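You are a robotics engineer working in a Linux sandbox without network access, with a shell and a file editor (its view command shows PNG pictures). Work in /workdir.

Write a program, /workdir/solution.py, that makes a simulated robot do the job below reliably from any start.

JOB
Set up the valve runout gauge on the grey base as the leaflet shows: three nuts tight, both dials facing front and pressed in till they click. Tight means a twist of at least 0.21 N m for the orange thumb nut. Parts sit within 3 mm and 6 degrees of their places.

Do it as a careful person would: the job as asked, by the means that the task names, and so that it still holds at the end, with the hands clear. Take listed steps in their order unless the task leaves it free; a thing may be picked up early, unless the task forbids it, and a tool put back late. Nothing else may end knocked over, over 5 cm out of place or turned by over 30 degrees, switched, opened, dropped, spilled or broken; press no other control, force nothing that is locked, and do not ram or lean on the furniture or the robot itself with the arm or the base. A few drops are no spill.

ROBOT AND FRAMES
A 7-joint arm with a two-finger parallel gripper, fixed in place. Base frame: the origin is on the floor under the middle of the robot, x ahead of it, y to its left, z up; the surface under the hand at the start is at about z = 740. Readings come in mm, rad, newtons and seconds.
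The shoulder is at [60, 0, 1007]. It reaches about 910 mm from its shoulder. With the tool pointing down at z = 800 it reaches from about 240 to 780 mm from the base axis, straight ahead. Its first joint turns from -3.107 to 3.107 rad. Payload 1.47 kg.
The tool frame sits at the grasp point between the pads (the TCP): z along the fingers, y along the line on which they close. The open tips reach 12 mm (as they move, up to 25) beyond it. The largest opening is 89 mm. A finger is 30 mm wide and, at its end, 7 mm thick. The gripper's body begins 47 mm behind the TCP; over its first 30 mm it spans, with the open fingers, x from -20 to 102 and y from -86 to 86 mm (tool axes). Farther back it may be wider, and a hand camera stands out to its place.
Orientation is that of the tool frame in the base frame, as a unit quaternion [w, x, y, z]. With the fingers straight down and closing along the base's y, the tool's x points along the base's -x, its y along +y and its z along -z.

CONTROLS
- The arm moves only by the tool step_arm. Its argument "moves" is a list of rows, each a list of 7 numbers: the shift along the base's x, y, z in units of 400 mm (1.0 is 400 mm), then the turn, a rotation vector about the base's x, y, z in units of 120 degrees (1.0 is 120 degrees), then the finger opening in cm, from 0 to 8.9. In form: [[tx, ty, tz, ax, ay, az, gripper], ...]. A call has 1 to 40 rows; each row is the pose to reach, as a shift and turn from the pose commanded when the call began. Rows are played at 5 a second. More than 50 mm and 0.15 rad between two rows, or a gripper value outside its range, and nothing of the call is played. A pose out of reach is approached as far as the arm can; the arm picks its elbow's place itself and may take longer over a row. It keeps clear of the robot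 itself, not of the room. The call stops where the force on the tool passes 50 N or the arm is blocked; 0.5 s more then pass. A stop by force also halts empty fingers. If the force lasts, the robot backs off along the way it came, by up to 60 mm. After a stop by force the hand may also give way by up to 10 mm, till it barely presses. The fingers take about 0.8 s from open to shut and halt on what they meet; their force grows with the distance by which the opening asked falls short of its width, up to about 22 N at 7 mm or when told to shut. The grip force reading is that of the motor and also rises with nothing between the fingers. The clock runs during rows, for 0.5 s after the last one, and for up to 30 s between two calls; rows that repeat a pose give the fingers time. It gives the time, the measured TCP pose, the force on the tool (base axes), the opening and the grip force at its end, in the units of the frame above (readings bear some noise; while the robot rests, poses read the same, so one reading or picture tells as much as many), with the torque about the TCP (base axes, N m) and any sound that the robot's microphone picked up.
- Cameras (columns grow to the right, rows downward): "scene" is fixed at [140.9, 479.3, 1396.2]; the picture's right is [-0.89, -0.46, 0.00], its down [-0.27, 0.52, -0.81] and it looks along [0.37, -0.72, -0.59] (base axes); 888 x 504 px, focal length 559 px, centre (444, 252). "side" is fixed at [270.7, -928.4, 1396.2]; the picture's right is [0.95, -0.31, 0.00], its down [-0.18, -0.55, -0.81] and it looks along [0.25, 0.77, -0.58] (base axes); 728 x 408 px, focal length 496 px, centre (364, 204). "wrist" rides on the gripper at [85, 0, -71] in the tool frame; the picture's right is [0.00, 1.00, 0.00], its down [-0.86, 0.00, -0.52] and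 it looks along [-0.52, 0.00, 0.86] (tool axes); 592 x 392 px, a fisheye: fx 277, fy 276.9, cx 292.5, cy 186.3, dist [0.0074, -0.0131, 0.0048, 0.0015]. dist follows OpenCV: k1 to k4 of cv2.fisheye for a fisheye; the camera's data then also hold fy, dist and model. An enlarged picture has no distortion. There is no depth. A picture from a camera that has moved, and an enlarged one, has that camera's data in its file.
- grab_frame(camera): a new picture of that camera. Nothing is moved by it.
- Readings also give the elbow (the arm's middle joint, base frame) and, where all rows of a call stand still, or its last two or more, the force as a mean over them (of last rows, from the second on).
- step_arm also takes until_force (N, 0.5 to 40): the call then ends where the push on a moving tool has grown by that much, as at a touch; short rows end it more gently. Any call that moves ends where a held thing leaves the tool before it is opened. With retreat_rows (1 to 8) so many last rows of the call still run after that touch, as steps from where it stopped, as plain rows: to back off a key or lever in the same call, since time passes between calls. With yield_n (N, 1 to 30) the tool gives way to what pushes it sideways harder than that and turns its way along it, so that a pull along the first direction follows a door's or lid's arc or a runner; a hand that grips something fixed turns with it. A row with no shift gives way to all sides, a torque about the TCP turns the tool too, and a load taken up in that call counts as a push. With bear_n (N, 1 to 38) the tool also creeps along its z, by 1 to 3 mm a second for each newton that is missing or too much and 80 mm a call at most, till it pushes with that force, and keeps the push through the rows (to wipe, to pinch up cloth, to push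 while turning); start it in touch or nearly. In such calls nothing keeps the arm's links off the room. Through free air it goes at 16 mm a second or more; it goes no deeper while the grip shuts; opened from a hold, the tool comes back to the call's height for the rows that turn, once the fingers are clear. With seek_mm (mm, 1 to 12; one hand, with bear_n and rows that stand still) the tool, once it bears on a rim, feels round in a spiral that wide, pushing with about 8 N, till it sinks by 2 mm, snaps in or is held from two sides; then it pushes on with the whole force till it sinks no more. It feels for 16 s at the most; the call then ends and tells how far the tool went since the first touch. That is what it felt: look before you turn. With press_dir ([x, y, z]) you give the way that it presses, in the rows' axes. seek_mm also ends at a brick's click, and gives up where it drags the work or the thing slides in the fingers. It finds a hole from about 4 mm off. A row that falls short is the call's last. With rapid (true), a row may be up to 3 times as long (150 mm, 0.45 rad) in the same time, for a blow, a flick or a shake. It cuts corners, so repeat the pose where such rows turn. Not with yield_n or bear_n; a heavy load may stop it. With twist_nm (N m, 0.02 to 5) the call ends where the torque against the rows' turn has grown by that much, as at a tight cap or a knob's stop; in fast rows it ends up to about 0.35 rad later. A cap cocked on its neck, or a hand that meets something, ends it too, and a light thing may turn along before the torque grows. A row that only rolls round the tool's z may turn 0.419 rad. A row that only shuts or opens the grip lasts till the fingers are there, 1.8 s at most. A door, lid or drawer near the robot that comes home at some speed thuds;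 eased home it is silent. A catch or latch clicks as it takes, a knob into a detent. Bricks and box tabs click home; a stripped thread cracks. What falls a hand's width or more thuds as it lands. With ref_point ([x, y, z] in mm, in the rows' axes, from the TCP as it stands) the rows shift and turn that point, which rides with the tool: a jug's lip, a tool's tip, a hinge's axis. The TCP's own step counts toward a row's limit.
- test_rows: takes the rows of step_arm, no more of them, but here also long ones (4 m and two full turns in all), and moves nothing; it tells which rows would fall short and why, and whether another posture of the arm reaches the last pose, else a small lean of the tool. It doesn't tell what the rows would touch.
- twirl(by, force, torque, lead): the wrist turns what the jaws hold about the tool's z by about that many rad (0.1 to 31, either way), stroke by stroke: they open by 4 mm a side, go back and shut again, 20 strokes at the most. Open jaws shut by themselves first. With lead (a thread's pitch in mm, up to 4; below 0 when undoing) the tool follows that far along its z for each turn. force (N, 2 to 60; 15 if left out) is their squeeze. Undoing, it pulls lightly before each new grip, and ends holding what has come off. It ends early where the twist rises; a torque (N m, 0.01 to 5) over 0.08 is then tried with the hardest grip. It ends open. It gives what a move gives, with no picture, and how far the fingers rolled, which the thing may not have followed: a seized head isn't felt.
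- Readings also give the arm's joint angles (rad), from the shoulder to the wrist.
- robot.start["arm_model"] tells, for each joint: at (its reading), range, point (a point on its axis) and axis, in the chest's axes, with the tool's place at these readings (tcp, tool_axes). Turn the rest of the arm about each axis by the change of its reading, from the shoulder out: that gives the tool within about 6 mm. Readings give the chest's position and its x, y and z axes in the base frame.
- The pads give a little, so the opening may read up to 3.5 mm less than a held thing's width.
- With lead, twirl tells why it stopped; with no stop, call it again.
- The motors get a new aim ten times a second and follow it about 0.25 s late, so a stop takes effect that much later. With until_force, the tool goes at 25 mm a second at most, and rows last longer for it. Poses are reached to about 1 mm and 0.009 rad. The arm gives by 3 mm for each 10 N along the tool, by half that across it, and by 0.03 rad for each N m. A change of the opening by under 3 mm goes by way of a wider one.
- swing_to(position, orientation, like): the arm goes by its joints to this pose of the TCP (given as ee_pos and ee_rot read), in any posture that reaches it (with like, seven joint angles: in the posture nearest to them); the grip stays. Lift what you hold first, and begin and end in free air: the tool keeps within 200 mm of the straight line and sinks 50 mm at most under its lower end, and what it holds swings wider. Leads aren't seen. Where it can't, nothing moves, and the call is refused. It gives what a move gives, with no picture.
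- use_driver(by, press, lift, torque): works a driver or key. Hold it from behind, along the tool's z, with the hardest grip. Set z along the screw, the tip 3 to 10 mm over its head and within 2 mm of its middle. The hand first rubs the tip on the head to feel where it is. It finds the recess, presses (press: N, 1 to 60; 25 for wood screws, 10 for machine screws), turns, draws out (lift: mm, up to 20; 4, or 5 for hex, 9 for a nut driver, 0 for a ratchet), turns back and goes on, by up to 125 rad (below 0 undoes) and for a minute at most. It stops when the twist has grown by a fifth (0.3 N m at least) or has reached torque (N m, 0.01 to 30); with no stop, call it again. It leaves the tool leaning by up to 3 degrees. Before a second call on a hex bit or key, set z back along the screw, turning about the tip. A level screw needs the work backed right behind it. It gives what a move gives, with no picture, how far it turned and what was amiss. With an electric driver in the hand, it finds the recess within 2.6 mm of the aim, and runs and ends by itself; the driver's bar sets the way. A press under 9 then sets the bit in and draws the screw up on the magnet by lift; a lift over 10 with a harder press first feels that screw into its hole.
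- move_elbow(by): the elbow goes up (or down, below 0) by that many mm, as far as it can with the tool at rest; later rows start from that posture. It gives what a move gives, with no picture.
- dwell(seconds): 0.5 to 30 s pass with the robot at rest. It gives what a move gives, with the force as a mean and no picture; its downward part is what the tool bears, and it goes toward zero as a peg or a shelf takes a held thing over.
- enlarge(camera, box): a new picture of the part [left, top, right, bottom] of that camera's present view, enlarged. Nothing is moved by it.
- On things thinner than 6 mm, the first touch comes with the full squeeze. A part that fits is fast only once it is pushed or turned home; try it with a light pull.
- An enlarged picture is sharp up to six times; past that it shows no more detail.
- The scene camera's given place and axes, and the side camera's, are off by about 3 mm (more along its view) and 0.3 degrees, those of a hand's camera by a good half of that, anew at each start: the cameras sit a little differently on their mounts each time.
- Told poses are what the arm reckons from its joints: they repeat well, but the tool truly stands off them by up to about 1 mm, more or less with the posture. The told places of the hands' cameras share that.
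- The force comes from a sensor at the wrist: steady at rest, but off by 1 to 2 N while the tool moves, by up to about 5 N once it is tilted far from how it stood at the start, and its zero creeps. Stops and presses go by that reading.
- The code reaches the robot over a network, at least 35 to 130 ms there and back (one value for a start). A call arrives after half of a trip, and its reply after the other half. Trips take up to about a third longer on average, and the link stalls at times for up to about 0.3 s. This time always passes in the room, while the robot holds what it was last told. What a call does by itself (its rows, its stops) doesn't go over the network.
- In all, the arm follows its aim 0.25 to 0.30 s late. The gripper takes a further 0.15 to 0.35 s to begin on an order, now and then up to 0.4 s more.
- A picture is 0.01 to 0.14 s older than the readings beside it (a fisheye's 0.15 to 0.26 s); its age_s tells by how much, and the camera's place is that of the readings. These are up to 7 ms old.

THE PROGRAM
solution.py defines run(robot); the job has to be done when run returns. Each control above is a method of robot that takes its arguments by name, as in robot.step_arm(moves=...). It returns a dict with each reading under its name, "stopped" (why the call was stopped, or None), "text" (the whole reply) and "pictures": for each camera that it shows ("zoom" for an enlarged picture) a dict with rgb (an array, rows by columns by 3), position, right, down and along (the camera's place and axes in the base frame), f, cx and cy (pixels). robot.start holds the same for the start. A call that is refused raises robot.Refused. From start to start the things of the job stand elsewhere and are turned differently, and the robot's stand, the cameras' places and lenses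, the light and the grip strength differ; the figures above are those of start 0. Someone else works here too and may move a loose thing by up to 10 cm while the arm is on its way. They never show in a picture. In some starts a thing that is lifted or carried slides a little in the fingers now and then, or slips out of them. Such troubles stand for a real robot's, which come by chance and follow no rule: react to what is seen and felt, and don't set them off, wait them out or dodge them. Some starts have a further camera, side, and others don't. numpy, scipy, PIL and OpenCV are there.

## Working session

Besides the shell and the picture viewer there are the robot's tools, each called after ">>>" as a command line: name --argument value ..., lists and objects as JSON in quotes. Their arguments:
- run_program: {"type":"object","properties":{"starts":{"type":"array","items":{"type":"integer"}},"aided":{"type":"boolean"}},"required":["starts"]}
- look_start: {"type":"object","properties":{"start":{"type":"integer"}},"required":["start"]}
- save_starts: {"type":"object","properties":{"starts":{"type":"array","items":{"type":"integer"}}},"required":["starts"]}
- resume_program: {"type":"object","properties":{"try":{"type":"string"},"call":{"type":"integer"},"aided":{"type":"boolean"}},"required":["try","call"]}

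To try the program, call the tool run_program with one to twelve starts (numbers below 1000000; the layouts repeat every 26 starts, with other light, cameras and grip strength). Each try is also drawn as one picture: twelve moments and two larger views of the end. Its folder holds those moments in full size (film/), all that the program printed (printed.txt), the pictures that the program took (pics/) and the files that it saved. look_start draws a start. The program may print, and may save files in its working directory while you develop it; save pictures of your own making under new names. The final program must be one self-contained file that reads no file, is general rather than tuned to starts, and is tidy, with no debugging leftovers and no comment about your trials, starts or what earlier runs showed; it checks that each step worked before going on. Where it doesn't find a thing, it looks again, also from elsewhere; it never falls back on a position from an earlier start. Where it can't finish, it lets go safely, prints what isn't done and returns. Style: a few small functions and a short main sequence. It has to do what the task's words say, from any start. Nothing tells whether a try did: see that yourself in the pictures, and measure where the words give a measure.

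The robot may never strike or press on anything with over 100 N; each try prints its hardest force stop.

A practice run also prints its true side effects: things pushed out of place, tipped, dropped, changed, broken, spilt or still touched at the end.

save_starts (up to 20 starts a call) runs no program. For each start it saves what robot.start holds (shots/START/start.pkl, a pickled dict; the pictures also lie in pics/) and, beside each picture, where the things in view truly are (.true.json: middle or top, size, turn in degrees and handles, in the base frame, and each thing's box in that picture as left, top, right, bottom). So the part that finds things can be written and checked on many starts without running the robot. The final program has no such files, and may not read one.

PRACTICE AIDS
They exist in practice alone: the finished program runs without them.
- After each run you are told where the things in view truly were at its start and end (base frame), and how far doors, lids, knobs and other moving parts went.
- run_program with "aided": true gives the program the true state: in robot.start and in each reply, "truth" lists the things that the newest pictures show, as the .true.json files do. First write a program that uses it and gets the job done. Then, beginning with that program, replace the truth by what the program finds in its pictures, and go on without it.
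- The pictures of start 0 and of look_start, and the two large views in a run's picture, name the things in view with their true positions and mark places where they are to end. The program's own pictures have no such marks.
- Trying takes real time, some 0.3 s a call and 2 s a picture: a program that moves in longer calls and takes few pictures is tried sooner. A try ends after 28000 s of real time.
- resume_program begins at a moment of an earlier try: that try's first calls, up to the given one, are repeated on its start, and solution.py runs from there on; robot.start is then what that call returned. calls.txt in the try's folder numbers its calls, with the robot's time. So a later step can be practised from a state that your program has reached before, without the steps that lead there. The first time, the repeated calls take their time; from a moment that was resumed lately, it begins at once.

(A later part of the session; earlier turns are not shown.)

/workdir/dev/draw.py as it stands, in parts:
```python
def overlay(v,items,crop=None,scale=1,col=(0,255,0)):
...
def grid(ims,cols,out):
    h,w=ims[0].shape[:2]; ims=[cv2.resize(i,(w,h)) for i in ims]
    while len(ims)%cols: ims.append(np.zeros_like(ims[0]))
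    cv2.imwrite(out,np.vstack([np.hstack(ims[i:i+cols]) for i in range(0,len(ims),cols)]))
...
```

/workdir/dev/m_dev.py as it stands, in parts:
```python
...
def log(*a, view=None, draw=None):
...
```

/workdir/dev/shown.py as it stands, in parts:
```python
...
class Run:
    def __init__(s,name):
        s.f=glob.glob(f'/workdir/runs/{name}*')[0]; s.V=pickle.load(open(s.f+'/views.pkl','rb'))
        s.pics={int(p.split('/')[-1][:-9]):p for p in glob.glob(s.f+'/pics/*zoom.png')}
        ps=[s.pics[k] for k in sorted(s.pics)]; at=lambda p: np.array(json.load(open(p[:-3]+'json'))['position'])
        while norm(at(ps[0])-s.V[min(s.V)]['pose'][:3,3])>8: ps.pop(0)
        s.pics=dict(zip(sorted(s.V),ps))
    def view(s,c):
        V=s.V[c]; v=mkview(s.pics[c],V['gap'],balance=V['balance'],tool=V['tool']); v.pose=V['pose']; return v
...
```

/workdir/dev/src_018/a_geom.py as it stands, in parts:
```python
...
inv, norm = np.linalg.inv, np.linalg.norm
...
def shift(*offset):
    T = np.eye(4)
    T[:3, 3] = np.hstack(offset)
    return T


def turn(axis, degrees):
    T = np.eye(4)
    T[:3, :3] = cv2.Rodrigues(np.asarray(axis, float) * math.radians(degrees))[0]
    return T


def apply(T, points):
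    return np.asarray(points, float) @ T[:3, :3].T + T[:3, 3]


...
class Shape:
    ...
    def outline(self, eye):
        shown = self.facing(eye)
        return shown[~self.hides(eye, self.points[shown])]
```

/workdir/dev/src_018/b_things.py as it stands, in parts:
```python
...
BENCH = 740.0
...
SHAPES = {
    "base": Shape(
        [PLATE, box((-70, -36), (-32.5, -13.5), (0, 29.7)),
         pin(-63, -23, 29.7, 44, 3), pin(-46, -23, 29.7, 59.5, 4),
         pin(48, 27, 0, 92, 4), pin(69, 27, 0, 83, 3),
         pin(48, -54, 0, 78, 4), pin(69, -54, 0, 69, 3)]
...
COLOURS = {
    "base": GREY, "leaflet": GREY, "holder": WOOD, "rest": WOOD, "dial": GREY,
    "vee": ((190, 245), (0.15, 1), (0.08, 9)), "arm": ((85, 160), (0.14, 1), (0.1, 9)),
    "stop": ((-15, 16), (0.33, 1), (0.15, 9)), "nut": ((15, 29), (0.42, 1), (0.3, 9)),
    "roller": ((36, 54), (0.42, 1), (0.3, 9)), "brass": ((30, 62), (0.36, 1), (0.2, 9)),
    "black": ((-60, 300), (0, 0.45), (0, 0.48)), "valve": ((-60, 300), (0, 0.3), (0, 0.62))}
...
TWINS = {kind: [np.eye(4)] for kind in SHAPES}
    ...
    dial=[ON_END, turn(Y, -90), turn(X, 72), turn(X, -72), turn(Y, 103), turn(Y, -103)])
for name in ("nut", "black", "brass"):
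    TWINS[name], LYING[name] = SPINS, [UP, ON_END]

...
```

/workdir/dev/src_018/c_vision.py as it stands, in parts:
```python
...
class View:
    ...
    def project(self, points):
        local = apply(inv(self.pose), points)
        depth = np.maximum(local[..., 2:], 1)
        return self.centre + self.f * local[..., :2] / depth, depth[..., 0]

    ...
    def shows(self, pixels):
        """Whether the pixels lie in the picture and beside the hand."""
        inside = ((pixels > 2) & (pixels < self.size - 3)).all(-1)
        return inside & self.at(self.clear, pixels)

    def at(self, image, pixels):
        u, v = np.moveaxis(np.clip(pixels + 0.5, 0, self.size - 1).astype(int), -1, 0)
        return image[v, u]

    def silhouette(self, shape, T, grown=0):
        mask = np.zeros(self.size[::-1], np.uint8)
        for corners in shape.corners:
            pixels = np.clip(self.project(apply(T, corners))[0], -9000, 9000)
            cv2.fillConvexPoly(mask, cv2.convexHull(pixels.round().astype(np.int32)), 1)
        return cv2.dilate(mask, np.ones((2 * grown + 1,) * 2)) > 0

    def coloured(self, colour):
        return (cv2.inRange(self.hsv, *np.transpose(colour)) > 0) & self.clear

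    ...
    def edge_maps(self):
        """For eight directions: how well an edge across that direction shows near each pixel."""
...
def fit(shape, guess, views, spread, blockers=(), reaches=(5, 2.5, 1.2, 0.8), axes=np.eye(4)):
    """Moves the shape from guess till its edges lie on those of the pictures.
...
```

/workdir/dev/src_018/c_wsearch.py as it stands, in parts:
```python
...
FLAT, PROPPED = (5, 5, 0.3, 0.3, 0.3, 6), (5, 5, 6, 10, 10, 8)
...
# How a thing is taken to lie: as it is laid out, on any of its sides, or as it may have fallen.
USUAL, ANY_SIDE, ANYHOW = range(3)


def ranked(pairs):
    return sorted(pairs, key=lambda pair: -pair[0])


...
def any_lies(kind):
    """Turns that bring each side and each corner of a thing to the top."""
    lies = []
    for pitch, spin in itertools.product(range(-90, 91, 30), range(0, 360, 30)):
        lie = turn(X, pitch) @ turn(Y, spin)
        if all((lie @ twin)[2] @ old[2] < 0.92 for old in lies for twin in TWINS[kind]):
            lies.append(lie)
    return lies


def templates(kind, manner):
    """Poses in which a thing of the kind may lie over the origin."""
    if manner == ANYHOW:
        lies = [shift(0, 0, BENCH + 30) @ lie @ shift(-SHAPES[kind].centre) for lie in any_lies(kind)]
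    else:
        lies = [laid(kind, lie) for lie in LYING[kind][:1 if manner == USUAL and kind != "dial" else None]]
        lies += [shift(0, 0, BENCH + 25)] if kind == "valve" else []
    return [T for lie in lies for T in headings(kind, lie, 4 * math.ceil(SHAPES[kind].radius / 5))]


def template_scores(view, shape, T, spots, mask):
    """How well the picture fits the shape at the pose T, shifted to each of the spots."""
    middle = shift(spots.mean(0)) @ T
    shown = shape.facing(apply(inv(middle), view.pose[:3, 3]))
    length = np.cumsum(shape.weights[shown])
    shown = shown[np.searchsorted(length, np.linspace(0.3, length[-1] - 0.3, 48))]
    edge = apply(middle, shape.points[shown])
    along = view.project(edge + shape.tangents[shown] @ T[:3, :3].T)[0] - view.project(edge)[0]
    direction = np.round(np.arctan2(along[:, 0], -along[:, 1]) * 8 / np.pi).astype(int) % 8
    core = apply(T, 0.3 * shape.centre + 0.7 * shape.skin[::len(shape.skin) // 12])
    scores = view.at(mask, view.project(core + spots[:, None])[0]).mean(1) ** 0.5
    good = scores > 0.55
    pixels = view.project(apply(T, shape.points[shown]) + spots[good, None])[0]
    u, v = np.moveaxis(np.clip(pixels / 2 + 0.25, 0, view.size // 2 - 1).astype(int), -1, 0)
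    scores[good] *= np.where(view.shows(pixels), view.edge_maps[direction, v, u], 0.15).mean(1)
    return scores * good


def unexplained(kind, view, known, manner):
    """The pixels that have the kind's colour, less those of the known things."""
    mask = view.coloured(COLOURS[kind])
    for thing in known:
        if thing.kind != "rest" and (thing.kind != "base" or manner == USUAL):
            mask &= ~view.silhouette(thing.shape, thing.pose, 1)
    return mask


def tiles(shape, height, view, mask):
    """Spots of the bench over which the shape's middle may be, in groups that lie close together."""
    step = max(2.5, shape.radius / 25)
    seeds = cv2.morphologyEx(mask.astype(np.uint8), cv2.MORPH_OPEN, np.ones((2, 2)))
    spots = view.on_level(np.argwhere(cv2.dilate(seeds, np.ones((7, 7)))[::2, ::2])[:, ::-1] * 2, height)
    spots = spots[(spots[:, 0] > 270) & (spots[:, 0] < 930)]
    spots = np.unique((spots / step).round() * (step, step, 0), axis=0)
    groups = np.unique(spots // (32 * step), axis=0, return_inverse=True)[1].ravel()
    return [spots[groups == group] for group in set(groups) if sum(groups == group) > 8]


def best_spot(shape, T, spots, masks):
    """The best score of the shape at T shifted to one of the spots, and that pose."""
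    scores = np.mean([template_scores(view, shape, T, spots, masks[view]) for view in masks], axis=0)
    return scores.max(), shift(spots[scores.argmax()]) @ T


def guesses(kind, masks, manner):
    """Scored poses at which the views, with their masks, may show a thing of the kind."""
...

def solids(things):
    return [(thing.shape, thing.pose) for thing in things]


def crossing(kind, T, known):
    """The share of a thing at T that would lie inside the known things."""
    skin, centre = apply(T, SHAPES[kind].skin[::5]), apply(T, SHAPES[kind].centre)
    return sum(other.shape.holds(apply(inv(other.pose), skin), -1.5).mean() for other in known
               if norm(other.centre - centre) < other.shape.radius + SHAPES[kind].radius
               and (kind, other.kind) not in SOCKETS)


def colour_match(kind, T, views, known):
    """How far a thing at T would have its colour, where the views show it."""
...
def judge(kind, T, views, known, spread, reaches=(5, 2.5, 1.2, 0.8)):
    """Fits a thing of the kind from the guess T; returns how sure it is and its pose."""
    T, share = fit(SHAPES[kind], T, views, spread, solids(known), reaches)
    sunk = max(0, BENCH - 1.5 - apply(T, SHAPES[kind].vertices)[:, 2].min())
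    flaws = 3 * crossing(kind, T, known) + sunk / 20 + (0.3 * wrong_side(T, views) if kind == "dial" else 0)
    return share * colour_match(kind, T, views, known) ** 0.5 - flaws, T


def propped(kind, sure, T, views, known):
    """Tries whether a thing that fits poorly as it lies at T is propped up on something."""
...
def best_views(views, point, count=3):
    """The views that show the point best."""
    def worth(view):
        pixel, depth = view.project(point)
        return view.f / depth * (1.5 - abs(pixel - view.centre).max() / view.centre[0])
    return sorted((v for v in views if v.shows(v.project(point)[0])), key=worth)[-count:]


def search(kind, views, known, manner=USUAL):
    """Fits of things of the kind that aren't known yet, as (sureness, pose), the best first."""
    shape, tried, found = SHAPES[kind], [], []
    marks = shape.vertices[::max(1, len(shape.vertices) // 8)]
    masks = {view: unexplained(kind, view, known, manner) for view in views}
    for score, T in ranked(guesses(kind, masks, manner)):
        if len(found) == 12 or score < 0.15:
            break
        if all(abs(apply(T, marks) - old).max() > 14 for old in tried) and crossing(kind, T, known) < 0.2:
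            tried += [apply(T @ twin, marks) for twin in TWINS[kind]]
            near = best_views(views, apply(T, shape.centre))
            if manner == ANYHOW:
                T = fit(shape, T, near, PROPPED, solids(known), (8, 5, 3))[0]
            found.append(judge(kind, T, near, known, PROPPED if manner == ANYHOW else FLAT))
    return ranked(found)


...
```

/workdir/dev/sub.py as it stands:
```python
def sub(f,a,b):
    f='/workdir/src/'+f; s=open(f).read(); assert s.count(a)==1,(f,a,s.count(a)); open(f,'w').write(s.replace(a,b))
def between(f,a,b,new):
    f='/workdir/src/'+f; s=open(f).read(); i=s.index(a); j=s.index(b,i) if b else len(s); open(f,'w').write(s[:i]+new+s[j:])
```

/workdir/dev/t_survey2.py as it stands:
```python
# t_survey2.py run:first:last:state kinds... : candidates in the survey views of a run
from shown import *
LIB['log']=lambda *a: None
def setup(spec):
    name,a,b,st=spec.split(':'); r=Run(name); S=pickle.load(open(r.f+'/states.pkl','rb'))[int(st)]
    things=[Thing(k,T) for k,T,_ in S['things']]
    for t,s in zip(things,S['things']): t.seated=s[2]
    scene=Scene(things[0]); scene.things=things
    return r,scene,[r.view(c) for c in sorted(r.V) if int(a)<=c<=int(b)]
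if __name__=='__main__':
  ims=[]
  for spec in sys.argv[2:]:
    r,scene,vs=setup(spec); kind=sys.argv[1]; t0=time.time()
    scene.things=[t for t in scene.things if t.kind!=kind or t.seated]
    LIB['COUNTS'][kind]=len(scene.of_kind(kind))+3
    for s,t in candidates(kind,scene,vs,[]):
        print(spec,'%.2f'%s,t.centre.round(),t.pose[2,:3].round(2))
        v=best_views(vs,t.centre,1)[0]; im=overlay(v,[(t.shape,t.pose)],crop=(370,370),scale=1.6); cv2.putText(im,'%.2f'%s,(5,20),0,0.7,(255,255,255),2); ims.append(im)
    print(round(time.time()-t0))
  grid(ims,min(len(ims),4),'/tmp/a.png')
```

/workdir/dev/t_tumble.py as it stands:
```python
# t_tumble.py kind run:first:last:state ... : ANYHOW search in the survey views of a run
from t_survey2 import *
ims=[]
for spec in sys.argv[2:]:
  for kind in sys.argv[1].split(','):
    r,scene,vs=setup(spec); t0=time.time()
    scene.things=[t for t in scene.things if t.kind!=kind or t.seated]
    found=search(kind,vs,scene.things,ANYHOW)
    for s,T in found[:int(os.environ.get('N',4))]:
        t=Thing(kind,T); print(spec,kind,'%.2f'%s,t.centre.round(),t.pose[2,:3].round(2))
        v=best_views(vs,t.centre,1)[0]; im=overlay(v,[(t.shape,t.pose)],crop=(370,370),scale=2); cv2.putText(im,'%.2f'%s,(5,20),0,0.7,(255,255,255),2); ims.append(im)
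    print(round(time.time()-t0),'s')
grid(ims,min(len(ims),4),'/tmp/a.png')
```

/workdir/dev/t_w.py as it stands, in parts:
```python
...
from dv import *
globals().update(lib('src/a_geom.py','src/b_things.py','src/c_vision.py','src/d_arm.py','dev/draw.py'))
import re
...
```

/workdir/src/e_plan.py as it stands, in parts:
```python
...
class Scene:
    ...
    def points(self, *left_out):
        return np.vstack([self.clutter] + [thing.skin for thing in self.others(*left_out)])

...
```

View /tmp/a.png

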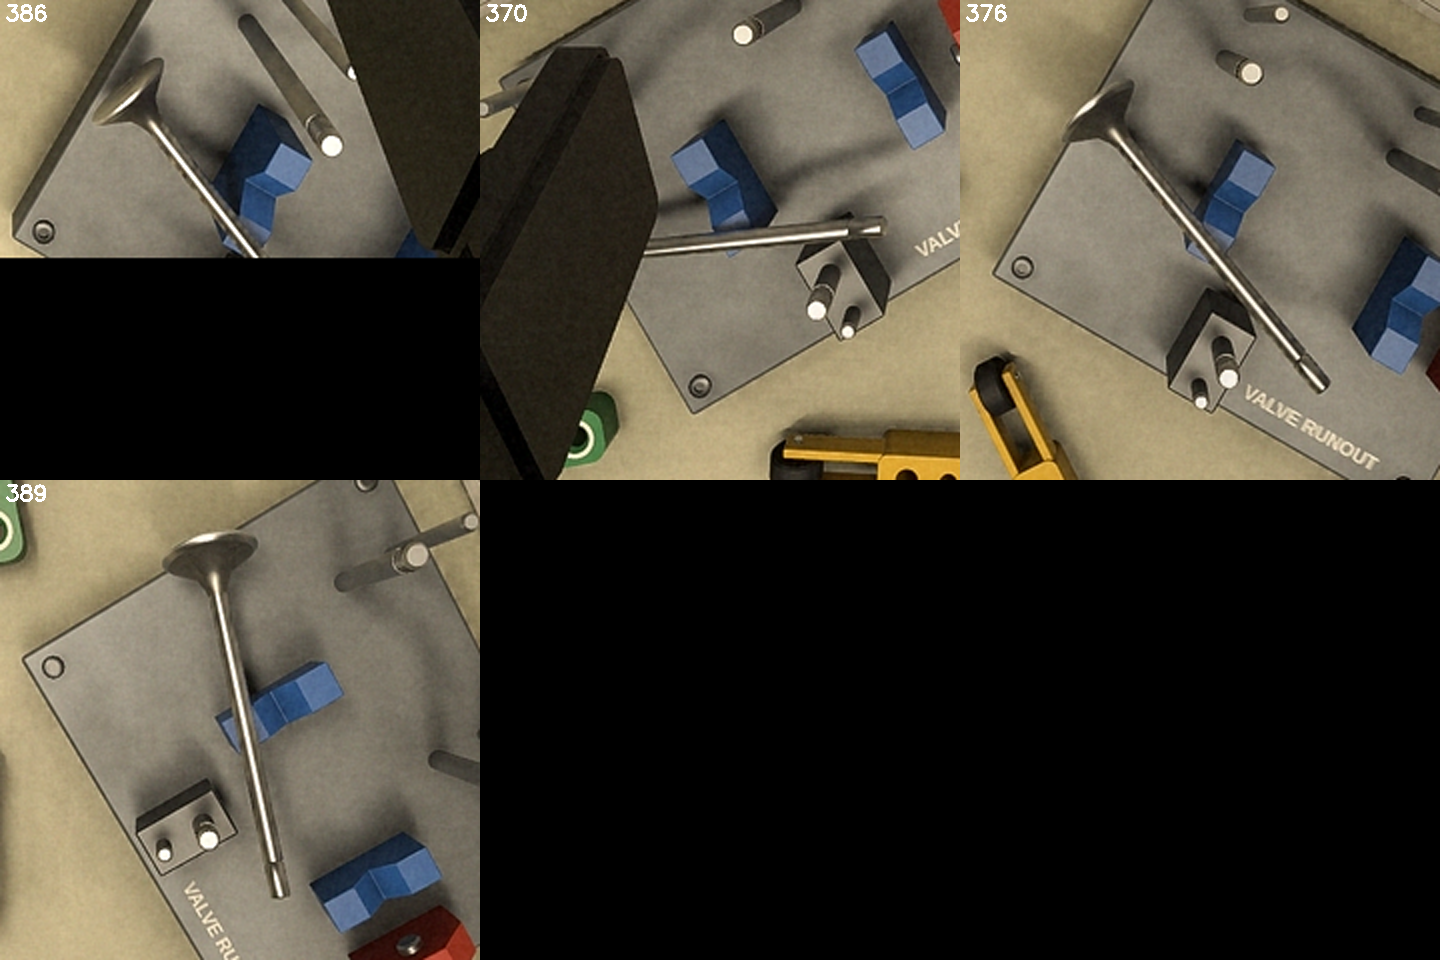

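```bash
cd /workdir/dev && cat > t_valve.py <<'EOF'
from t_survey2 import *
r,scene,vs=setup('018_start7:364:397:13'); scene.things=[t for t in scene.things if t.kind!='valve']
sh=SHAPES['valve']; P=np.array([664,-72,786.]); near=best_views(vs,P,3)
best=[]
for h in (-20,-15,-10):
  for p in (-15,-10,-5):
    for dx in (-5,0,5):
      for dy in (-5,0,5):
        T=shift(P+(dx,dy,4))@turn(Z,h)@turn(X,p); best.append(judge('valve',T,near,scene.things,PROPPED))
s,T=ranked(best)[0]; print(s,T[:3,3],T[:3,1],'fit',fit(sh,T,near,PROPPED,solids(scene.things))[1],'colour',colour_match('valve',T,near,scene.things),'cross',crossing('valve',T,scene.things))
masks={v:unexplained('valve',v,scene.things,ANYHOW) for v in vs}
for v in near: print(template_scores(v,sh,T,np.zeros((2,3)),masks[v]))
t0=time.time(); G=ranked(guesses('valve',masks,ANYHOW)); print(len(G),time.time()-t0,[round(float(g[0]),2) for g in G[:30]])
print([(i,round(float(g[0]),2),round(norm(g[1][:3,3]-T[:3,3])),round(np.degrees(np.arccos(min(1,g[1][:3,1]@T[:3,1]))))) for i,g in enumerate(G) if norm(g[1][:3,3]-T[:3,3])<20][:12])
grid([overlay(v,[(sh,T)],crop=(400,400),scale=1.6) for v in near]+[cv2.resize(masks[v].astype(np.uint8)[...,None].repeat(3,2)*255,(400,400)) for v in near],3,'/tmp/a.png')
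EOF
python3 t_valve.py
```

```text
1.0581290000298935 [664.46466036 -72.27159486 790.89126486] [ 0.3123127   0.91194721 -0.26610725] fit 1.0485252597065715 colour 1 cross 0.0
[0. 0.]
[0.48637125 0.48637125]
[0.46296232 0.46296232]
1800 14.256603002548218 [0.42, 0.41, 0.39, 0.38, 0.37, 0.37, 0.37, 0.37, 0.37, 0.36, 0.36, 0.36, 0.36, 0.36, 0.36, 0.36, 0.36, 0.36, 0.36, 0.35, 0.35, 0.35, 0.35, 0.35, 0.35, 0.35, 0.35, 0.34, 0.34, 0.34]
[(62, 0.33, 15, 161), (94, 0.31, 15, 163), (152, 0.28, 19, 105), (195, 0.27, 20, 135)]
```

View /tmp/a.png

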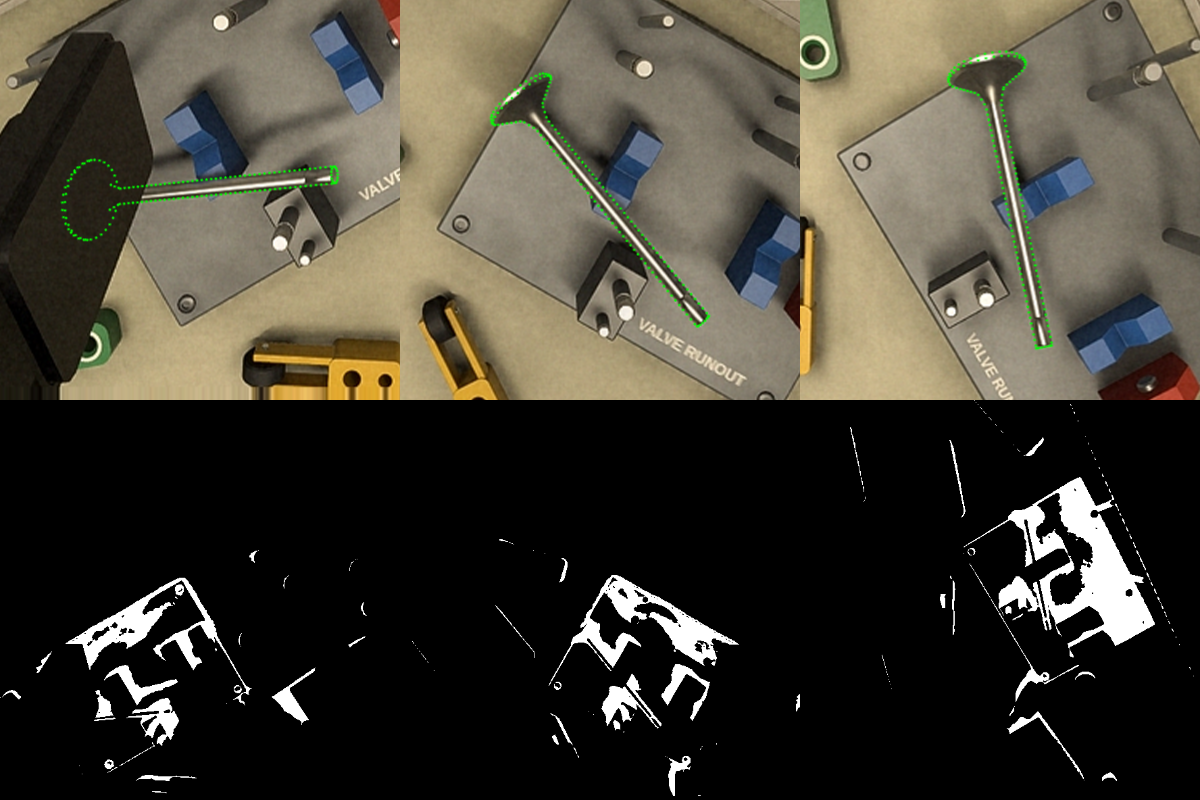

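```bash
cd /workdir/runs && python3 - <<'EOF'
import glob,re,collections,numpy as np
D=collections.defaultdict(list)
for f in sorted(glob.glob('01[6-9]*/log.txt')):
    for l in open(f):
        m=re.match(r'(\d+) (found|confirm|cand) (\w+) ([-\d.]+)',l)
        if m: D[m[2],m[3]].append((float(m[4]),f[:-8].replace('_start','_'),m[1]))
for k in sorted(D):
    v=sorted(D[k]); print(k,len(v),'med',v[len(v)//2][0],' '.join(f'{a}@{b}:{c}' for a,b,c in v[:6] if a<0.86) if k[0]!='cand' else ' '.join(f'{a}@{b}:{c}' for a,b,c in v[-3:]))
EOF
```

```text
('cand', 'arm') 3 med 0.53 0.22@018_12:320 0.53@018_11:742 0.73@018_9:190
('cand', 'black') 1 med 0.45 0.45@018_3:180
('cand', 'brass') 13 med 0.66 0.67@018_9:502 0.7@018_9:370 0.71@018_9:324
('cand', 'dial') 6 med 0.7 0.7@018_11:186 0.71@018_11:228 0.74@018_9:190
('cand', 'nut') 7 med 0.51 0.52@018_11:572 0.53@018_11:504 0.54@018_11:589
('cand', 'rest') 1 med 0.73 0.73@019_1:27
('cand', 'roller') 3 med 0.68 0.63@018_10:245 0.68@018_11:445 0.7@018_9:190
('cand', 'stop') 19 med 0.31 0.32@016_2:259 0.5@018_0:90 0.75@018_9:29
('cand', 'valve') 5 med 0.64 0.64@018_7:451 0.73@018_7:418 0.73@018_7:490
('cand', 'vee') 8 med 0.65 0.67@018_9:29 0.68@018_7:172 0.69@018_7:214
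('confirm', 'arm') 24 med 1.0 
('confirm', 'black') 18 med 1.0 
('confirm', 'brass') 23 med 0.97 0.66@016_1:147 0.77@016_1:168
('confirm', 'dial') 29 med 0.91 0.57@017_8:253 0.81@018_9:751
('confirm', 'nut') 72 med 0.99 
('confirm', 'roller') 24 med 0.99 
('confirm', 'stop') 26 med 0.97 0.0@018_0:31
('confirm', 'valve') 29 med 0.92 0.63@017_5:95 0.7@018_7:401 0.71@018_9:406 0.75@018_7:471 0.77@018_12:106 0.79@018_12:128
('confirm', 'vee') 56 med 0.99 0.79@017_9:65 0.81@018_12:45
('found', 'arm') 209 med 0.98 0.76@018_11:759 0.76@018_9:551 0.79@018_9:502 0.84@018_9:233 0.85@018_9:29
('found', 'black') 89 med 0.94 0.75@018_9:233 0.8@018_12:239 0.81@018_9:29 0.83@018_9:324 0.84@018_9:277 0.84@018_9:370
('found', 'brass') 100 med 0.97 0.67@018_9:567 0.69@018_9:206 0.7@018_9:387 0.7@018_9:440 0.71@018_9:520 0.73@018_9:249
('found', 'dial') 234 med 0.92 0.76@018_11:71 0.76@018_9:277 0.77@018_11:46 0.77@018_11:759 0.77@018_9:370 0.78@018_11:204
('found', 'holder') 117 med 0.95 
('found', 'nut') 304 med 0.99 0.76@018_9:107 0.77@018_9:277 0.78@018_9:29 0.78@018_9:551 0.79@018_9:107 0.79@018_9:370
('found', 'rest') 117 med 0.9 0.76@016_1:26 0.77@017_2:31 0.77@018_2:30 0.79@018_9:29 0.81@018_9:551 0.82@018_9:107
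('found', 'roller') 69 med 0.96 0.8@018_9:277 0.8@018_9:370 0.81@018_9:233
('found', 'stop') 28 med 0.95 0.76@018_0:51 0.78@018_0:29 0.82@018_9:47
('found', 'valve') 68 med 0.99 0.61@018_7:467 0.69@018_7:397 0.75@018_7:506 0.8@018_9:423 0.81@018_9:370 0.82@018_9:233
('found', 'vee') 91 med 0.98 0.79@018_0:29 0.83@017_9:85 0.84@018_9:124 0.85@018_10:82
```

```bash
cd /workdir/dev && python3 - <<'EOF'
from sub import *
sub('c_wsearch.py','''    lies = []
    for pitch, spin in itertools.product(range(-90, 91, 30), range(0, 360, 30)):
        lie = turn(X, pitch) @ turn(Y, spin)
        if all((lie @ twin)[2] @ old[2] < 0.92 for old in lies for twin in TWINS[kind]):''','''    lies, step = [], 10 if kind == "valve" else 30
    for pitch, spin in itertools.product(range(-90, 91, step), range(0, 360, 30)):
        lie = turn(X, pitch) @ turn(Y, spin)
        if all((lie @ twin)[2] @ old[2] < math.cos(step / 75) for old in lies for twin in TWINS[kind]):''')
sub('c_wsearch.py','''    scores = np.mean([template_scores(view, shape, T, spots, masks[view]) for view in masks], axis=0)
''','''    scores = np.sort([template_scores(view, shape, T, spots, masks[view]) for view in masks], axis=0)
    scores = scores[len(masks) // 3:].mean(0)
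''')
EOF
python3 t_valve.py; N=2 python3 t_tumble.py valve 018_start7:364:397:13 018_start7:402:434:14 018_start7:435:467:15;  N=2 python3 t_tumble.py arm 018_start12:290:320:-1 2>&1 | tail -3; grep -h 'state\|found arm\|cand arm' ../runs/018_start12/log.txt | tail -12 | cut -c1-100;  grep -h 'state\|cand nut\|found nut' ../runs/018_start11/log.txt | awk '$1>470 && $1<600' | cut -c1-100
```

```text
1.0581290000298935 [664.46466036 -72.27159486 790.89126486] [ 0.3123127   0.91194721 -0.26610725] fit 1.0485252597065715 colour 1 cross 0.0
[0. 0.]
[0.48637125 0.48637125]
[0.46296232 0.46296232]
1800 44.15786385536194 [0.48, 0.48, 0.48, 0.48, 0.48, 0.47, 0.47, 0.47, 0.47, 0.46, 0.46, 0.46, 0.46, 0.46, 0.46, 0.46, 0.46, 0.46, 0.45, 0.45, 0.45, 0.44, 0.44, 0.44, 0.44, 0.44, 0.44, 0.44, 0.44, 0.44]
[]
018_start7:364:397:13 valve -0.42 [734. -46. 783.] [-0.03 -0.99  0.12]
018_start7:364:397:13 valve -0.49 [635. -91. 792.] [-0.13 -0.97  0.2 ]
45 s
018_start7:402:434:14 valve 0.01 [667. -68. 756.] [0.02 0.25 0.97]
018_start7:402:434:14 valve -0.59 [747. -50. 775.] [-0.03 -1.   -0.01]
42 s
018_start7:435:467:15 valve 0.17 [667. -69. 760.] [0.04 0.2  0.98]
018_start7:435:467:15 valve -0.02 [679. -35. 795.] [-0.05 -0.93  0.37]
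43 s
    name,a,b,st=spec.split(':'); r=Run(name); S=pickle.load(open(r.f+'/states.pkl','rb'))[int(st)]
                                                ~~~~~~~~~~~~~~~~~~~~~~~~~~~~~~~~~~~~~~~~~^^^^^^^^^
KeyError: -1
267 === state 12 brass real 1379 MB 278
276 === state 13 brass real 1408 MB 278
294 found arm 0.99 <[541.   28.5 740.3] [   0.1    0.1 -115.1]>
294 found arm 0.98 <[470.4  18.4 740.3] [  -0.     0.2 -110.2]>
302 === state 14 arm real 1549 MB 278
320 found arm 1.00 <[540.9  28.6 740. ] [   0.     0.  -115.1]>
320 cand arm 0.22 <[724.6 -28.  807.9] [ 0.  -0.   2.3]>
336 found arm 0.98 <[665.3 -34.  791.7] [ 90.2 -37.4   2.5]>
350 === state 15 arm real 1766 MB 332
364 === state 16 arm real 1809 MB 332
364 === state 17 arm real 1809 MB 332
381 found arm 0.95 <[665.  -33.8 791.8] [ 90.1 -37.8   2. ]>
478 === state 16 nut real 3112 MB 348
486 === state 17 nut real 3137 MB 348
504 found nut 1.00 <[707.1 -63.4 739.9] [-0.  -0.1  0.3]>
504 found nut 0.98 <[ 789.2 -250.5  739.9] [ 0.  -0.1 -0.3]>
504 cand nut 0.53 <[659.  607.7 754. ] [ 126.7    1.2 -126.7]>
521 cand nut 0.51 <[645.8 586.2 764.9] [-59.8  -0.2  -0.2]>
546 === state 18 black real 3552 MB 348
554 === state 19 black real 3583 MB 348
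572 found nut 0.97 <[ 789.1 -250.6  739.9] [ 0.  -0.1 -0.2]>
572 cand nut 0.52 <[655.3 606.3 754.1] [-113.8  -14.   125.4]>
589 cand nut 0.54 <[646.1 603.5 766.9] [ 10.9 151.5 -86.4]>
597 === state 20 brass real 3790 MB 348
```

```bash
cd /workdir/dev && python3 - <<'EOF'
from sub import *
between('c_wsearch.py','def any_lies(','def templates(','''def any_lies(kind):
    """Turns that bring each side and each corner of a thing to the top; the long valve only tilts."""
    if kind == "valve":
        return [turn(X, pitch) for pitch in range(-30, 31, 10)]
    lies = []
    for pitch, spin in itertools.product(range(-90, 91, 30), range(0, 360, 30)):
        lie = turn(X, pitch) @ turn(Y, spin)
        if all((lie @ twin)[2] @ old[2] < 0.92 for old in lies for twin in TWINS[kind]):
            lies.append(lie)
    return lies


''')
EOF
python3 t_valve.py; N=2 python3 t_tumble.py valve 018_start7:364:397:13 018_start7:402:434:14 018_start7:435:467:15
```

```text
1.0581290000298935 [664.46466036 -72.27159486 790.89126486] [ 0.3123127   0.91194721 -0.26610725] fit 1.0485252597065715 colour 1 cross 0.0
[0. 0.]
[0.48637125 0.48637125]
[0.46296232 0.46296232]
1800 17.10607147216797 [0.51, 0.48, 0.47, 0.46, 0.45, 0.43, 0.42, 0.42, 0.42, 0.42, 0.41, 0.41, 0.41, 0.41, 0.4, 0.4, 0.4, 0.4, 0.4, 0.4, 0.4, 0.4, 0.4, 0.4, 0.4, 0.4, 0.4, 0.4, 0.39, 0.39]
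[(18, 0.4, 12, 15), (72, 0.36, 18, 154), (89, 0.35, 15, 161), (343, 0.26, 13, 144)]
018_start7:364:397:13 valve 0.59 [668. -73. 764.] [0.01 0.11 0.99]
018_start7:364:397:13 valve 0.52 [668. -73. 762.] [0.01 0.06 1.  ]
18 s
018_start7:402:434:14 valve 0.77 [664. -73. 780.] [-0.05 -0.15  0.99]
018_start7:402:434:14 valve 0.51 [696. -91. 768.] [-0.01  0.06  1.  ]
18 s
018_start7:435:467:15 valve 0.79 [667. -65. 786.] [-0.02  0.17  0.99]
018_start7:435:467:15 valve 0.64 [664. -67. 773.] [-0.    0.03  1.  ]
20 s
```

```bash
cd /workdir/dev && python3 - <<'EOF'
from sub import *
between('c_wsearch.py','def propped(','def best_views(','''def propped(kind, sure, T, views, known):
    """Tries whether a thing that fits poorly as it lies at T is propped up on something."""
    shape, centre = SHAPES[kind], shift(apply(T, SHAPES[kind].centre))
    if not 0.3 < sure < 0.9:
        return sure, T
    level = np.delete(T[:3, :3].T, abs(T[2, :3]).argmax(), axis=0)
    sight = np.mean([view.pose[:3, 3] for view in views], axis=0) - centre[:3, 3]
    tries = []
    for axis, nearer in itertools.product((0 * Z, *level, *-level), (0, 10) if len(views) > 1 else (0,)):
        tilted = shift(nearer * sight / sight[2]) @ centre @ turn(axis, 14) @ inv(centre) @ T
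        rise = max(0, BENCH - apply(tilted, shape.vertices)[:, 2].min())
        tries.append(judge(kind, shift(0, 0, rise) @ tilted, views, known, PROPPED))
    best, pose = ranked(tries)[0]
    return propped(kind, best - 0.04, pose, views, known) if best > sure + 0.06 else (sure, T)


''')
EOF
sed -i 's/candidates(kind,scene,vs,\[\])/candidates(kind,scene,vs,[],(USUAL,ANY_SIDE,ANYHOW))/' t_survey2.py; python3 t_survey2.py valve 018_start7:364:397:13 018_start7:402:434:14 018_start7:435:467:15 018_start7:472:506:16
```

```text
018_start7:364:397:13 0.74 [ 721. -214.  758.] [0.01 0.09 1.  ]
018_start7:364:397:13 0.62 [669. -73. 765.] [-0.21  0.1   0.97]
018_start7:364:397:13 0.57 [ 577. -285.  751.] [-0.    0.11  0.99]
52
018_start7:402:434:14 1.02 [665. -72. 791.] [-0.05 -0.27  0.96]
018_start7:402:434:14 0.61 [ 722. -212.  765.] [0. 0. 1.]
018_start7:402:434:14 0.58 [676.  -8. 763.] [0.24 0.07 0.97]
50
018_start7:435:467:15 1.03 [665. -72. 791.] [ 0.3  -0.26  0.92]
018_start7:435:467:15 0.70 [ 721. -217.  765.] [-0.02  0.2   0.98]
018_start7:435:467:15 0.64 [664. -67. 773.] [-0.    0.03  1.  ]
49
018_start7:472:506:16 0.66 [ 721. -212.  758.] [-0.2   0.05  0.98]
018_start7:472:506:16 0.60 [663. -74. 768.] [-0.   -0.01  1.  ]
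018_start7:472:506:16 0.58 [ 599. -654.  757.] [-0.    0.2   0.98]
46
```

```bash
cd /workdir/dev && python3 - <<'EOF'
from sub import *
sub('c_wsearch.py','def template_scores(view, shape, T, spots, mask):','def template_scores(view, shape, T, spots, clues):')
sub('c_wsearch.py','scores = view.at(mask, view.project(core','scores = view.at(clues.mask, view.project(core')
sub('c_wsearch.py','view.edge_maps[direction, v, u]','clues.edges[direction, v, u]')
between('c_wsearch.py','def unexplained(','def tiles(','''def unexplained(kind, view, known, manner):
    """The pixels that have the kind's colour and the picture's edges, less those of the known things."""
    mask, lines = view.coloured(COLOURS[kind]), np.zeros(view.edge_maps.shape[1:], np.uint8)
    for thing in known:
        if thing.kind != "rest" and (thing.kind != "base" or manner == USUAL):
            mask &= ~view.silhouette(thing.shape, thing.pose, 1)
        shown = thing.shape.outline(apply(inv(thing.pose), view.pose[:3, 3])) if manner != USUAL else []
        pixels = view.project(apply(thing.pose, thing.shape.points[shown]))[0]
        u, v = (pixels[view.shows(pixels)] / 2 + 0.25).astype(int).T
        lines[v, u] = 1
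    return Clues(mask, view.edge_maps * np.where(cv2.dilate(lines, np.ones((5, 5))), np.float32(0.4), 1))


''')
sub('c_wsearch.py','''USUAL, ANY_SIDE, ANYHOW = range(3)
''','''USUAL, ANY_SIDE, ANYHOW = range(3)
Clues = collections.namedtuple("Clues", "mask edges")
''')
between('c_wsearch.py','def best_spot(','def solids(','''def best_spot(shape, T, spots, views, clues):
    """The best score of the shape at T shifted to one of the spots, and that pose."""
    scores = np.sort([template_scores(view, shape, T, spots, clues[view]) for view in views], axis=0)
    scores = scores[len(views) // 3:].mean(0)
    return scores.max(), shift(spots[scores.argmax()]) @ T


def guesses(kind, clues, manner):
    """Scored poses at which the views, by their clues, may show a thing of the kind."""
    shape, poses = SHAPES[kind], templates(kind, manner)
    height = apply(poses[0], shape.centre)[2]
    for view in clues:
        for spots in tiles(shape, height, view, clues[view].mask):
            near = best_views(clues, spots.mean(0) + height * Z, 4)
            flat = (best_spot(shape, T, spots, [view], clues) for T in poses)
            if manner != ANYHOW:
                yield from flat
            elif len(near) > 1 and view in near[-2:]:
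                for _, T in ranked(flat)[:25]:
                    sight = view.pose[:3, 3] - apply(T, shape.centre)
                    line_of_sight = np.outer(np.arange(-36, 80, 3), sight / sight[2])
                    yield best_spot(shape, T, line_of_sight, near, clues)


''')
sub('c_wsearch.py','BENCH + 30) @ lie','BENCH + 39) @ lie')
sub('c_wsearch.py','''    masks = {view: unexplained(kind, view, known, manner) for view in views}
    for score, T in ranked(guesses(kind, masks, manner)):
        if len(found) == 12 or''','''    clues = {view: unexplained(kind, view, known, manner) for view in views}
    for score, T in ranked(guesses(kind, clues, manner)):
        if len(found) == (24 if manner == ANYHOW else 12) or''')
EOF
python3 t_valve.py 2>&1 | head -6;  N=2 python3 t_tumble.py valve 018_start7:364:397:13 018_start7:402:434:14 018_start7:435:467:15 018_start7:472:506:16
```

```text
1.0581290000298935 [664.46466036 -72.27159486 790.89126486] [ 0.3123127   0.91194721 -0.26610725] fit 1.0485252597065715 colour 1 cross 0.0
[0. 0.]
[0.38243726 0.38243726]
[0.38243774 0.38243774]
1775 16.761138439178467 [0.36, 0.35, 0.32, 0.31, 0.31, 0.31, 0.31, 0.31, 0.31, 0.31, 0.3, 0.3, 0.3, 0.3, 0.3, 0.3, 0.3, 0.3, 0.3, 0.3, 0.3, 0.3, 0.29, 0.29, 0.29, 0.29, 0.29, 0.29, 0.29, 0.29]
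[(2, 0.32, 19, 15), (3, 0.31, 18, 5), (7, 0.31, 15, 15), (8, 0.31, 16, 15), (16, 0.3, 16, 172), (17, 0.3, 18, 161), (20, 0.3, 15, 5), (21, 0.3, 12, 16), (23, 0.29, 10, 5), (26, 0.29, 15, 163), (28, 0.29, 15, 154), (57, 0.28, 16, 157)]
018_start7:364:397:13 valve 1.05 [665. -72. 791.] [ 0.05 -0.27  0.96]
018_start7:364:397:13 valve 0.71 [665. -75. 779.] [ 0.04 -0.08  1.  ]
19 s
018_start7:402:434:14 valve 1.05 [665. -72. 791.] [-0.01 -0.27  0.96]
018_start7:402:434:14 valve 0.87 [ 602. -647.  765.] [-0.02  0.35  0.94]
19 s
018_start7:435:467:15 valve 0.87 [667. -63. 788.] [-0.03 -0.21  0.98]
018_start7:435:467:15 valve 0.82 [667. -68. 800.] [-0.11 -0.55  0.82]
19 s
018_start7:472:506:16 valve 1.07 [664. -72. 790.] [-0.   -0.26  0.97]
018_start7:472:506:16 valve 0.68 [663. -71. 765.] [0.  0.1 1. ]
20 s
```

```bash
cd /workdir/dev && (N=1 python3 t_tumble.py arm 018_start12:303:336:14 018_start11:724:759:27 2>&1 | tail -4) ; grep -h 'state\|DROPPED' ../runs/018_start11/log.txt | tail -14 | cut -c1-60;  N=3 python3 t_tumble.py nut 018_start11:487:521:17 018_start11:555:589:19
```

```text
018_start12:303:336:14 arm 1.00 [547.  42. 746.] [-0.    0.01  1.  ]
20 s
018_start11:724:759:27 arm 0.98 [595. 434. 747.] [-0.01  0.08  1.  ]
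20 s
486 === state 17 nut real 3137 MB 348
546 === state 18 black real 3552 MB 348
554 MISHAP DROPPED ON PURPOSE
554 === state 19 black real 3583 MB 348
597 MISHAP DROPPED ON PURPOSE
597 === state 20 brass real 3790 MB 348
633 === state 21 brass real 3949 MB 348
682 === state 22 brass real 4196 MB 348
682 === state 23 brass real 4196 MB 348
714 === state 24 arm real 4353 MB 348
724 MISHAP DROPPED ON PURPOSE
724 === state 25 arm real 4394 MB 348
773 === state 26 arm real 4887 MB 349
773 === state 27 arm real 4888 MB 349
018_start11:487:521:17 nut 1.00 [707. -63. 748.] [ 0.01 -0.03  1.  ]
018_start11:487:521:17 nut 1.00 [707. -63. 748.] [ 0.  0. -1.]
018_start11:487:521:17 nut 1.00 [707. -63. 748.] [0. 0. 1.]
3 s
018_start11:555:589:19 nut 0.98 [ 789. -250.  748.] [ 0.   -0.01  1.  ]
018_start11:555:589:19 nut 0.98 [ 789. -251.  748.] [-0.06 -0.03 -1.  ]
018_start11:555:589:19 nut 0.98 [ 789. -250.  748.] [-0.04 -0.04  1.  ]
3 s
```

View /tmp/a.png

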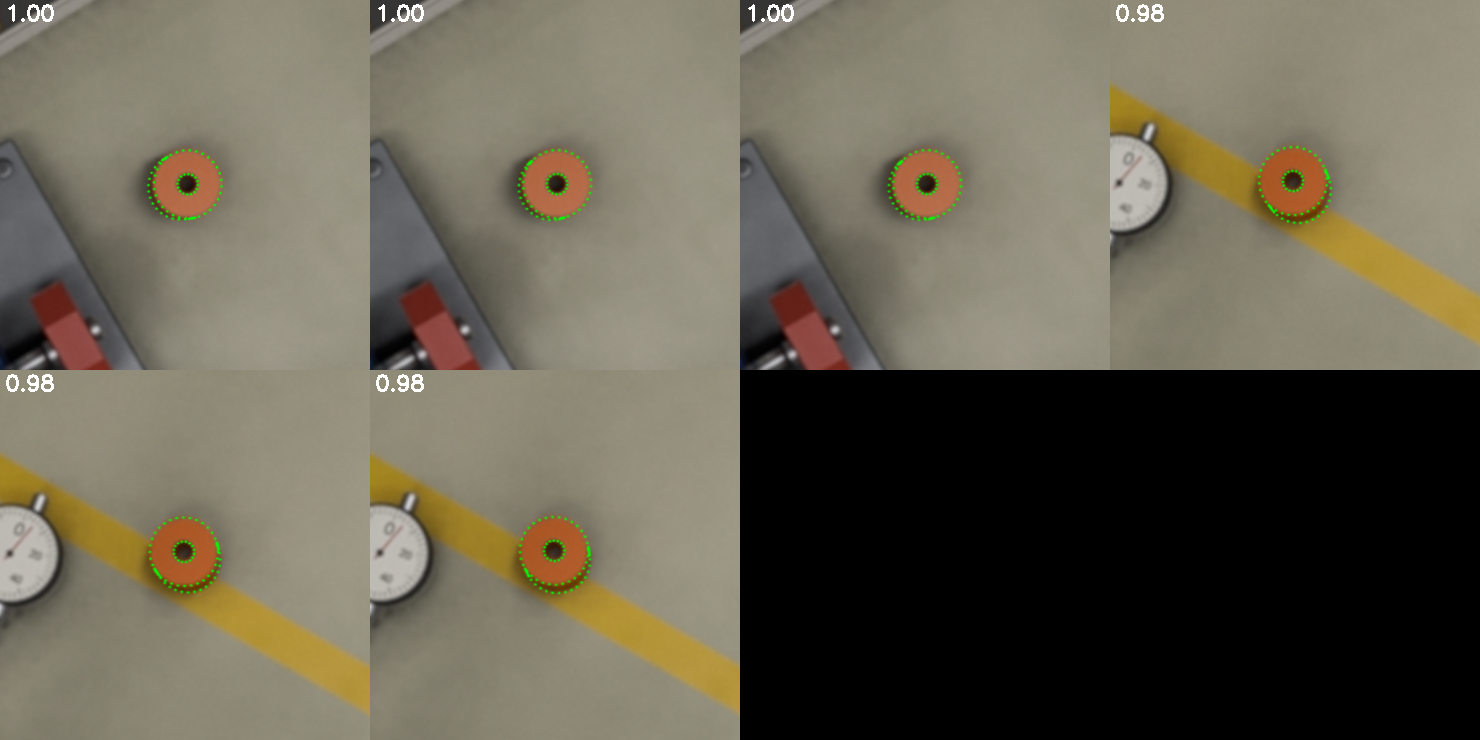

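```bash
cd /workdir/dev && python3 - <<'EOF'
from sub import *
between('c_wsearch.py','def any_lies(','def templates(','''def any_lies(kind):
    """Turns that bring each side and each corner of a thing to the top; the long valve only tilts."""
    if kind == "valve":
        return [turn(X, pitch) for pitch in range(-30, 31, 10)]
    if kind in TUBES:
        return [turn(X, pitch) for pitch in range(0, 91, 18)]
    lies = []
    for pitch, spin in itertools.product(range(-90, 91, 30), range(0, 360, 30)):
        lie = turn(X, pitch) @ turn(Y, spin)
        if all((lie @ twin)[2] @ old[2] < 0.92 for old in lies for twin in TWINS[kind]):
            lies.append(lie)
    return lies


''')
sub('b_things.py','''for name in ("nut", "black", "brass"):
''','''TUBES = ("nut", "black", "brass")
for name in TUBES:
''')
EOF
N=4 python3 t_tumble.py nut 018_start11:487:521:17; python3 - <<'EOF'
from shown import *
r=Run('018_start11')
cs=[c for c in sorted(r.V) if 486<c<522]
print([ (t['name'],[v for k,v in t.items() if k in('middle','top','position','pos','at')]) for t in r.V[cs[5]]['truth'] if 'orange' in t['name']], r.V[cs[5]]['truth'][0])
P=np.array([678,100,780.]); vs={r.view(c):c for c in cs}
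ims=[]
for v in best_views(vs,P,4):
    px=v.project(P)[0].astype(int); im=np.pad(v.rgb,((150,150),(150,150),(0,0)))[px[1]+150-120:px[1]+150+120,px[0]+150-120:px[0]+150+120,::-1]
    im=cv2.resize(im,(370,370),interpolation=cv2.INTER_CUBIC); cv2.putText(im,str(vs[v]),(5,20),0,0.7,(255,255,255),2); ims.append(im)
grid(ims,4,'/tmp/a.png')
EOF
```

```text
018_start11:487:521:17 nut 1.00 [707. -63. 748.] [0. 0. 1.]
018_start11:487:521:17 nut 0.98 [ 789. -251.  747.] [ 0.01 -0.01  1.  ]
018_start11:487:521:17 nut 0.97 [ 790. -251.  747.] [-0.01  0.05  1.  ]
018_start11:487:521:17 nut 0.97 [ 790. -250.  748.] [0.05 0.03 1.  ]
3 s
[('orange thumb nut', []), ('orange thumb nut', []), ('orange thumb nut', [])] {'name': 'blue vee block', 'centre': [678.0, 44.0, 771.0], 'size': [14.0, 44.0, 30.0], 'yaw': -89.0, 'tilt': 0, 'foot_top_z': [756.0, 786.0]}
```

View /tmp/a.png

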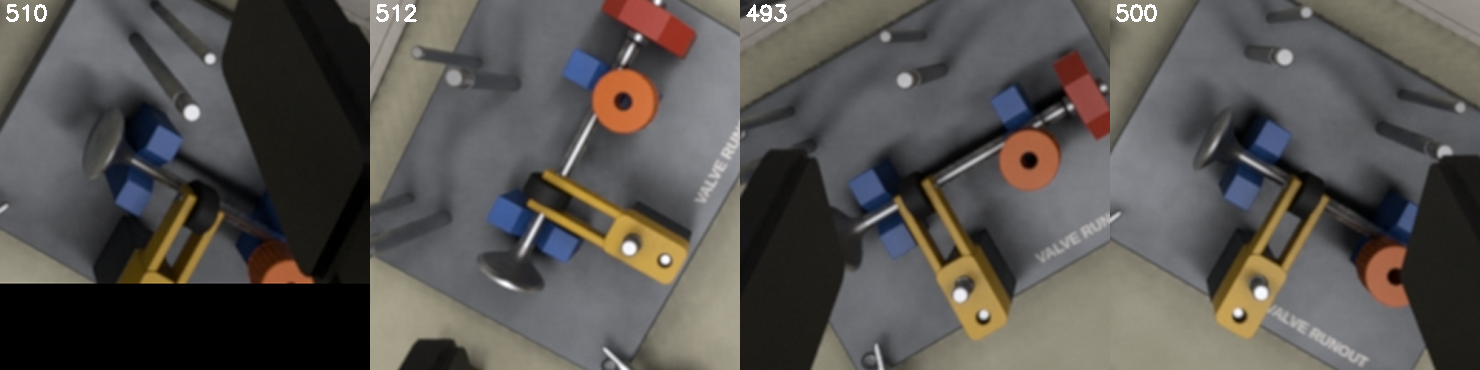

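```bash
cd /workdir/dev && python3 - <<'EOF'
from sub import *
sub('c_wsearch.py','''        if thing.kind != "rest" and (thing.kind != "base" or manner == USUAL):
''','''        bears = {"rest": USUAL, "base": ANY_SIDE}.get(thing.kind, ANYHOW if thing.seated else math.inf)
        if manner < bears or thing.kind == kind:
''')
EOF
sed -i 's/scene.things=\[t for t in scene.things if t.kind!=kind or t.seated\]/scene.things=[t for t in scene.things if t.kind!=kind or t.seated]\n    scene.things+=[Thing(kind,T) for s,T in search(kind,vs,scene.things) if s>0.9]/' t_tumble.py
N=2 python3 t_tumble.py nut 018_start11:487:521:17 018_start11:555:589:19; N=1 python3 t_tumble.py arm 018_start12:303:336:14 018_start11:725:759:25;  N=1 python3 t_tumble.py valve 018_start7:364:397:13 018_start7:435:467:15; N=1 python3 t_tumble.py black 018_start3:163:197:9  018_start11:555:589:19
```

```text
018_start11:487:521:17 nut 0.96 [666.  46. 794.] [-0.01  0.03  1.  ]
018_start11:487:521:17 nut 0.73 [646. 595. 765.] [-0.    0.86  0.5 ]
3 s
018_start11:555:589:19 nut 0.99 [666.  45. 794.] [-0.    0.06  1.  ]
018_start11:555:589:19 nut 0.97 [667.  46. 794.] [0.03 0.04 1.  ]
2 s
018_start12:303:336:14 arm 0.98 [650. -35. 785.] [ 0.41  0.9  -0.14]
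13 s
018_start11:725:759:25 arm 0.75 [759. 142. 763.] [ 0.09  0.98 -0.16]
14 s
018_start7:364:397:13 valve 1.05 [665. -72. 791.] [ 0.03 -0.27  0.96]
26 s
018_start7:435:467:15 valve 1.06 [665. -72. 790.] [ 0.02 -0.27  0.96]
27 s
018_start3:163:197:9 black 0.97 [ 709. -117.  765.] [-0.03  1.    0.01]
9 s
018_start11:555:589:19 black 0.62 [ 547. -377.  788.] [-0.   -0.1   0.99]
8 s
```

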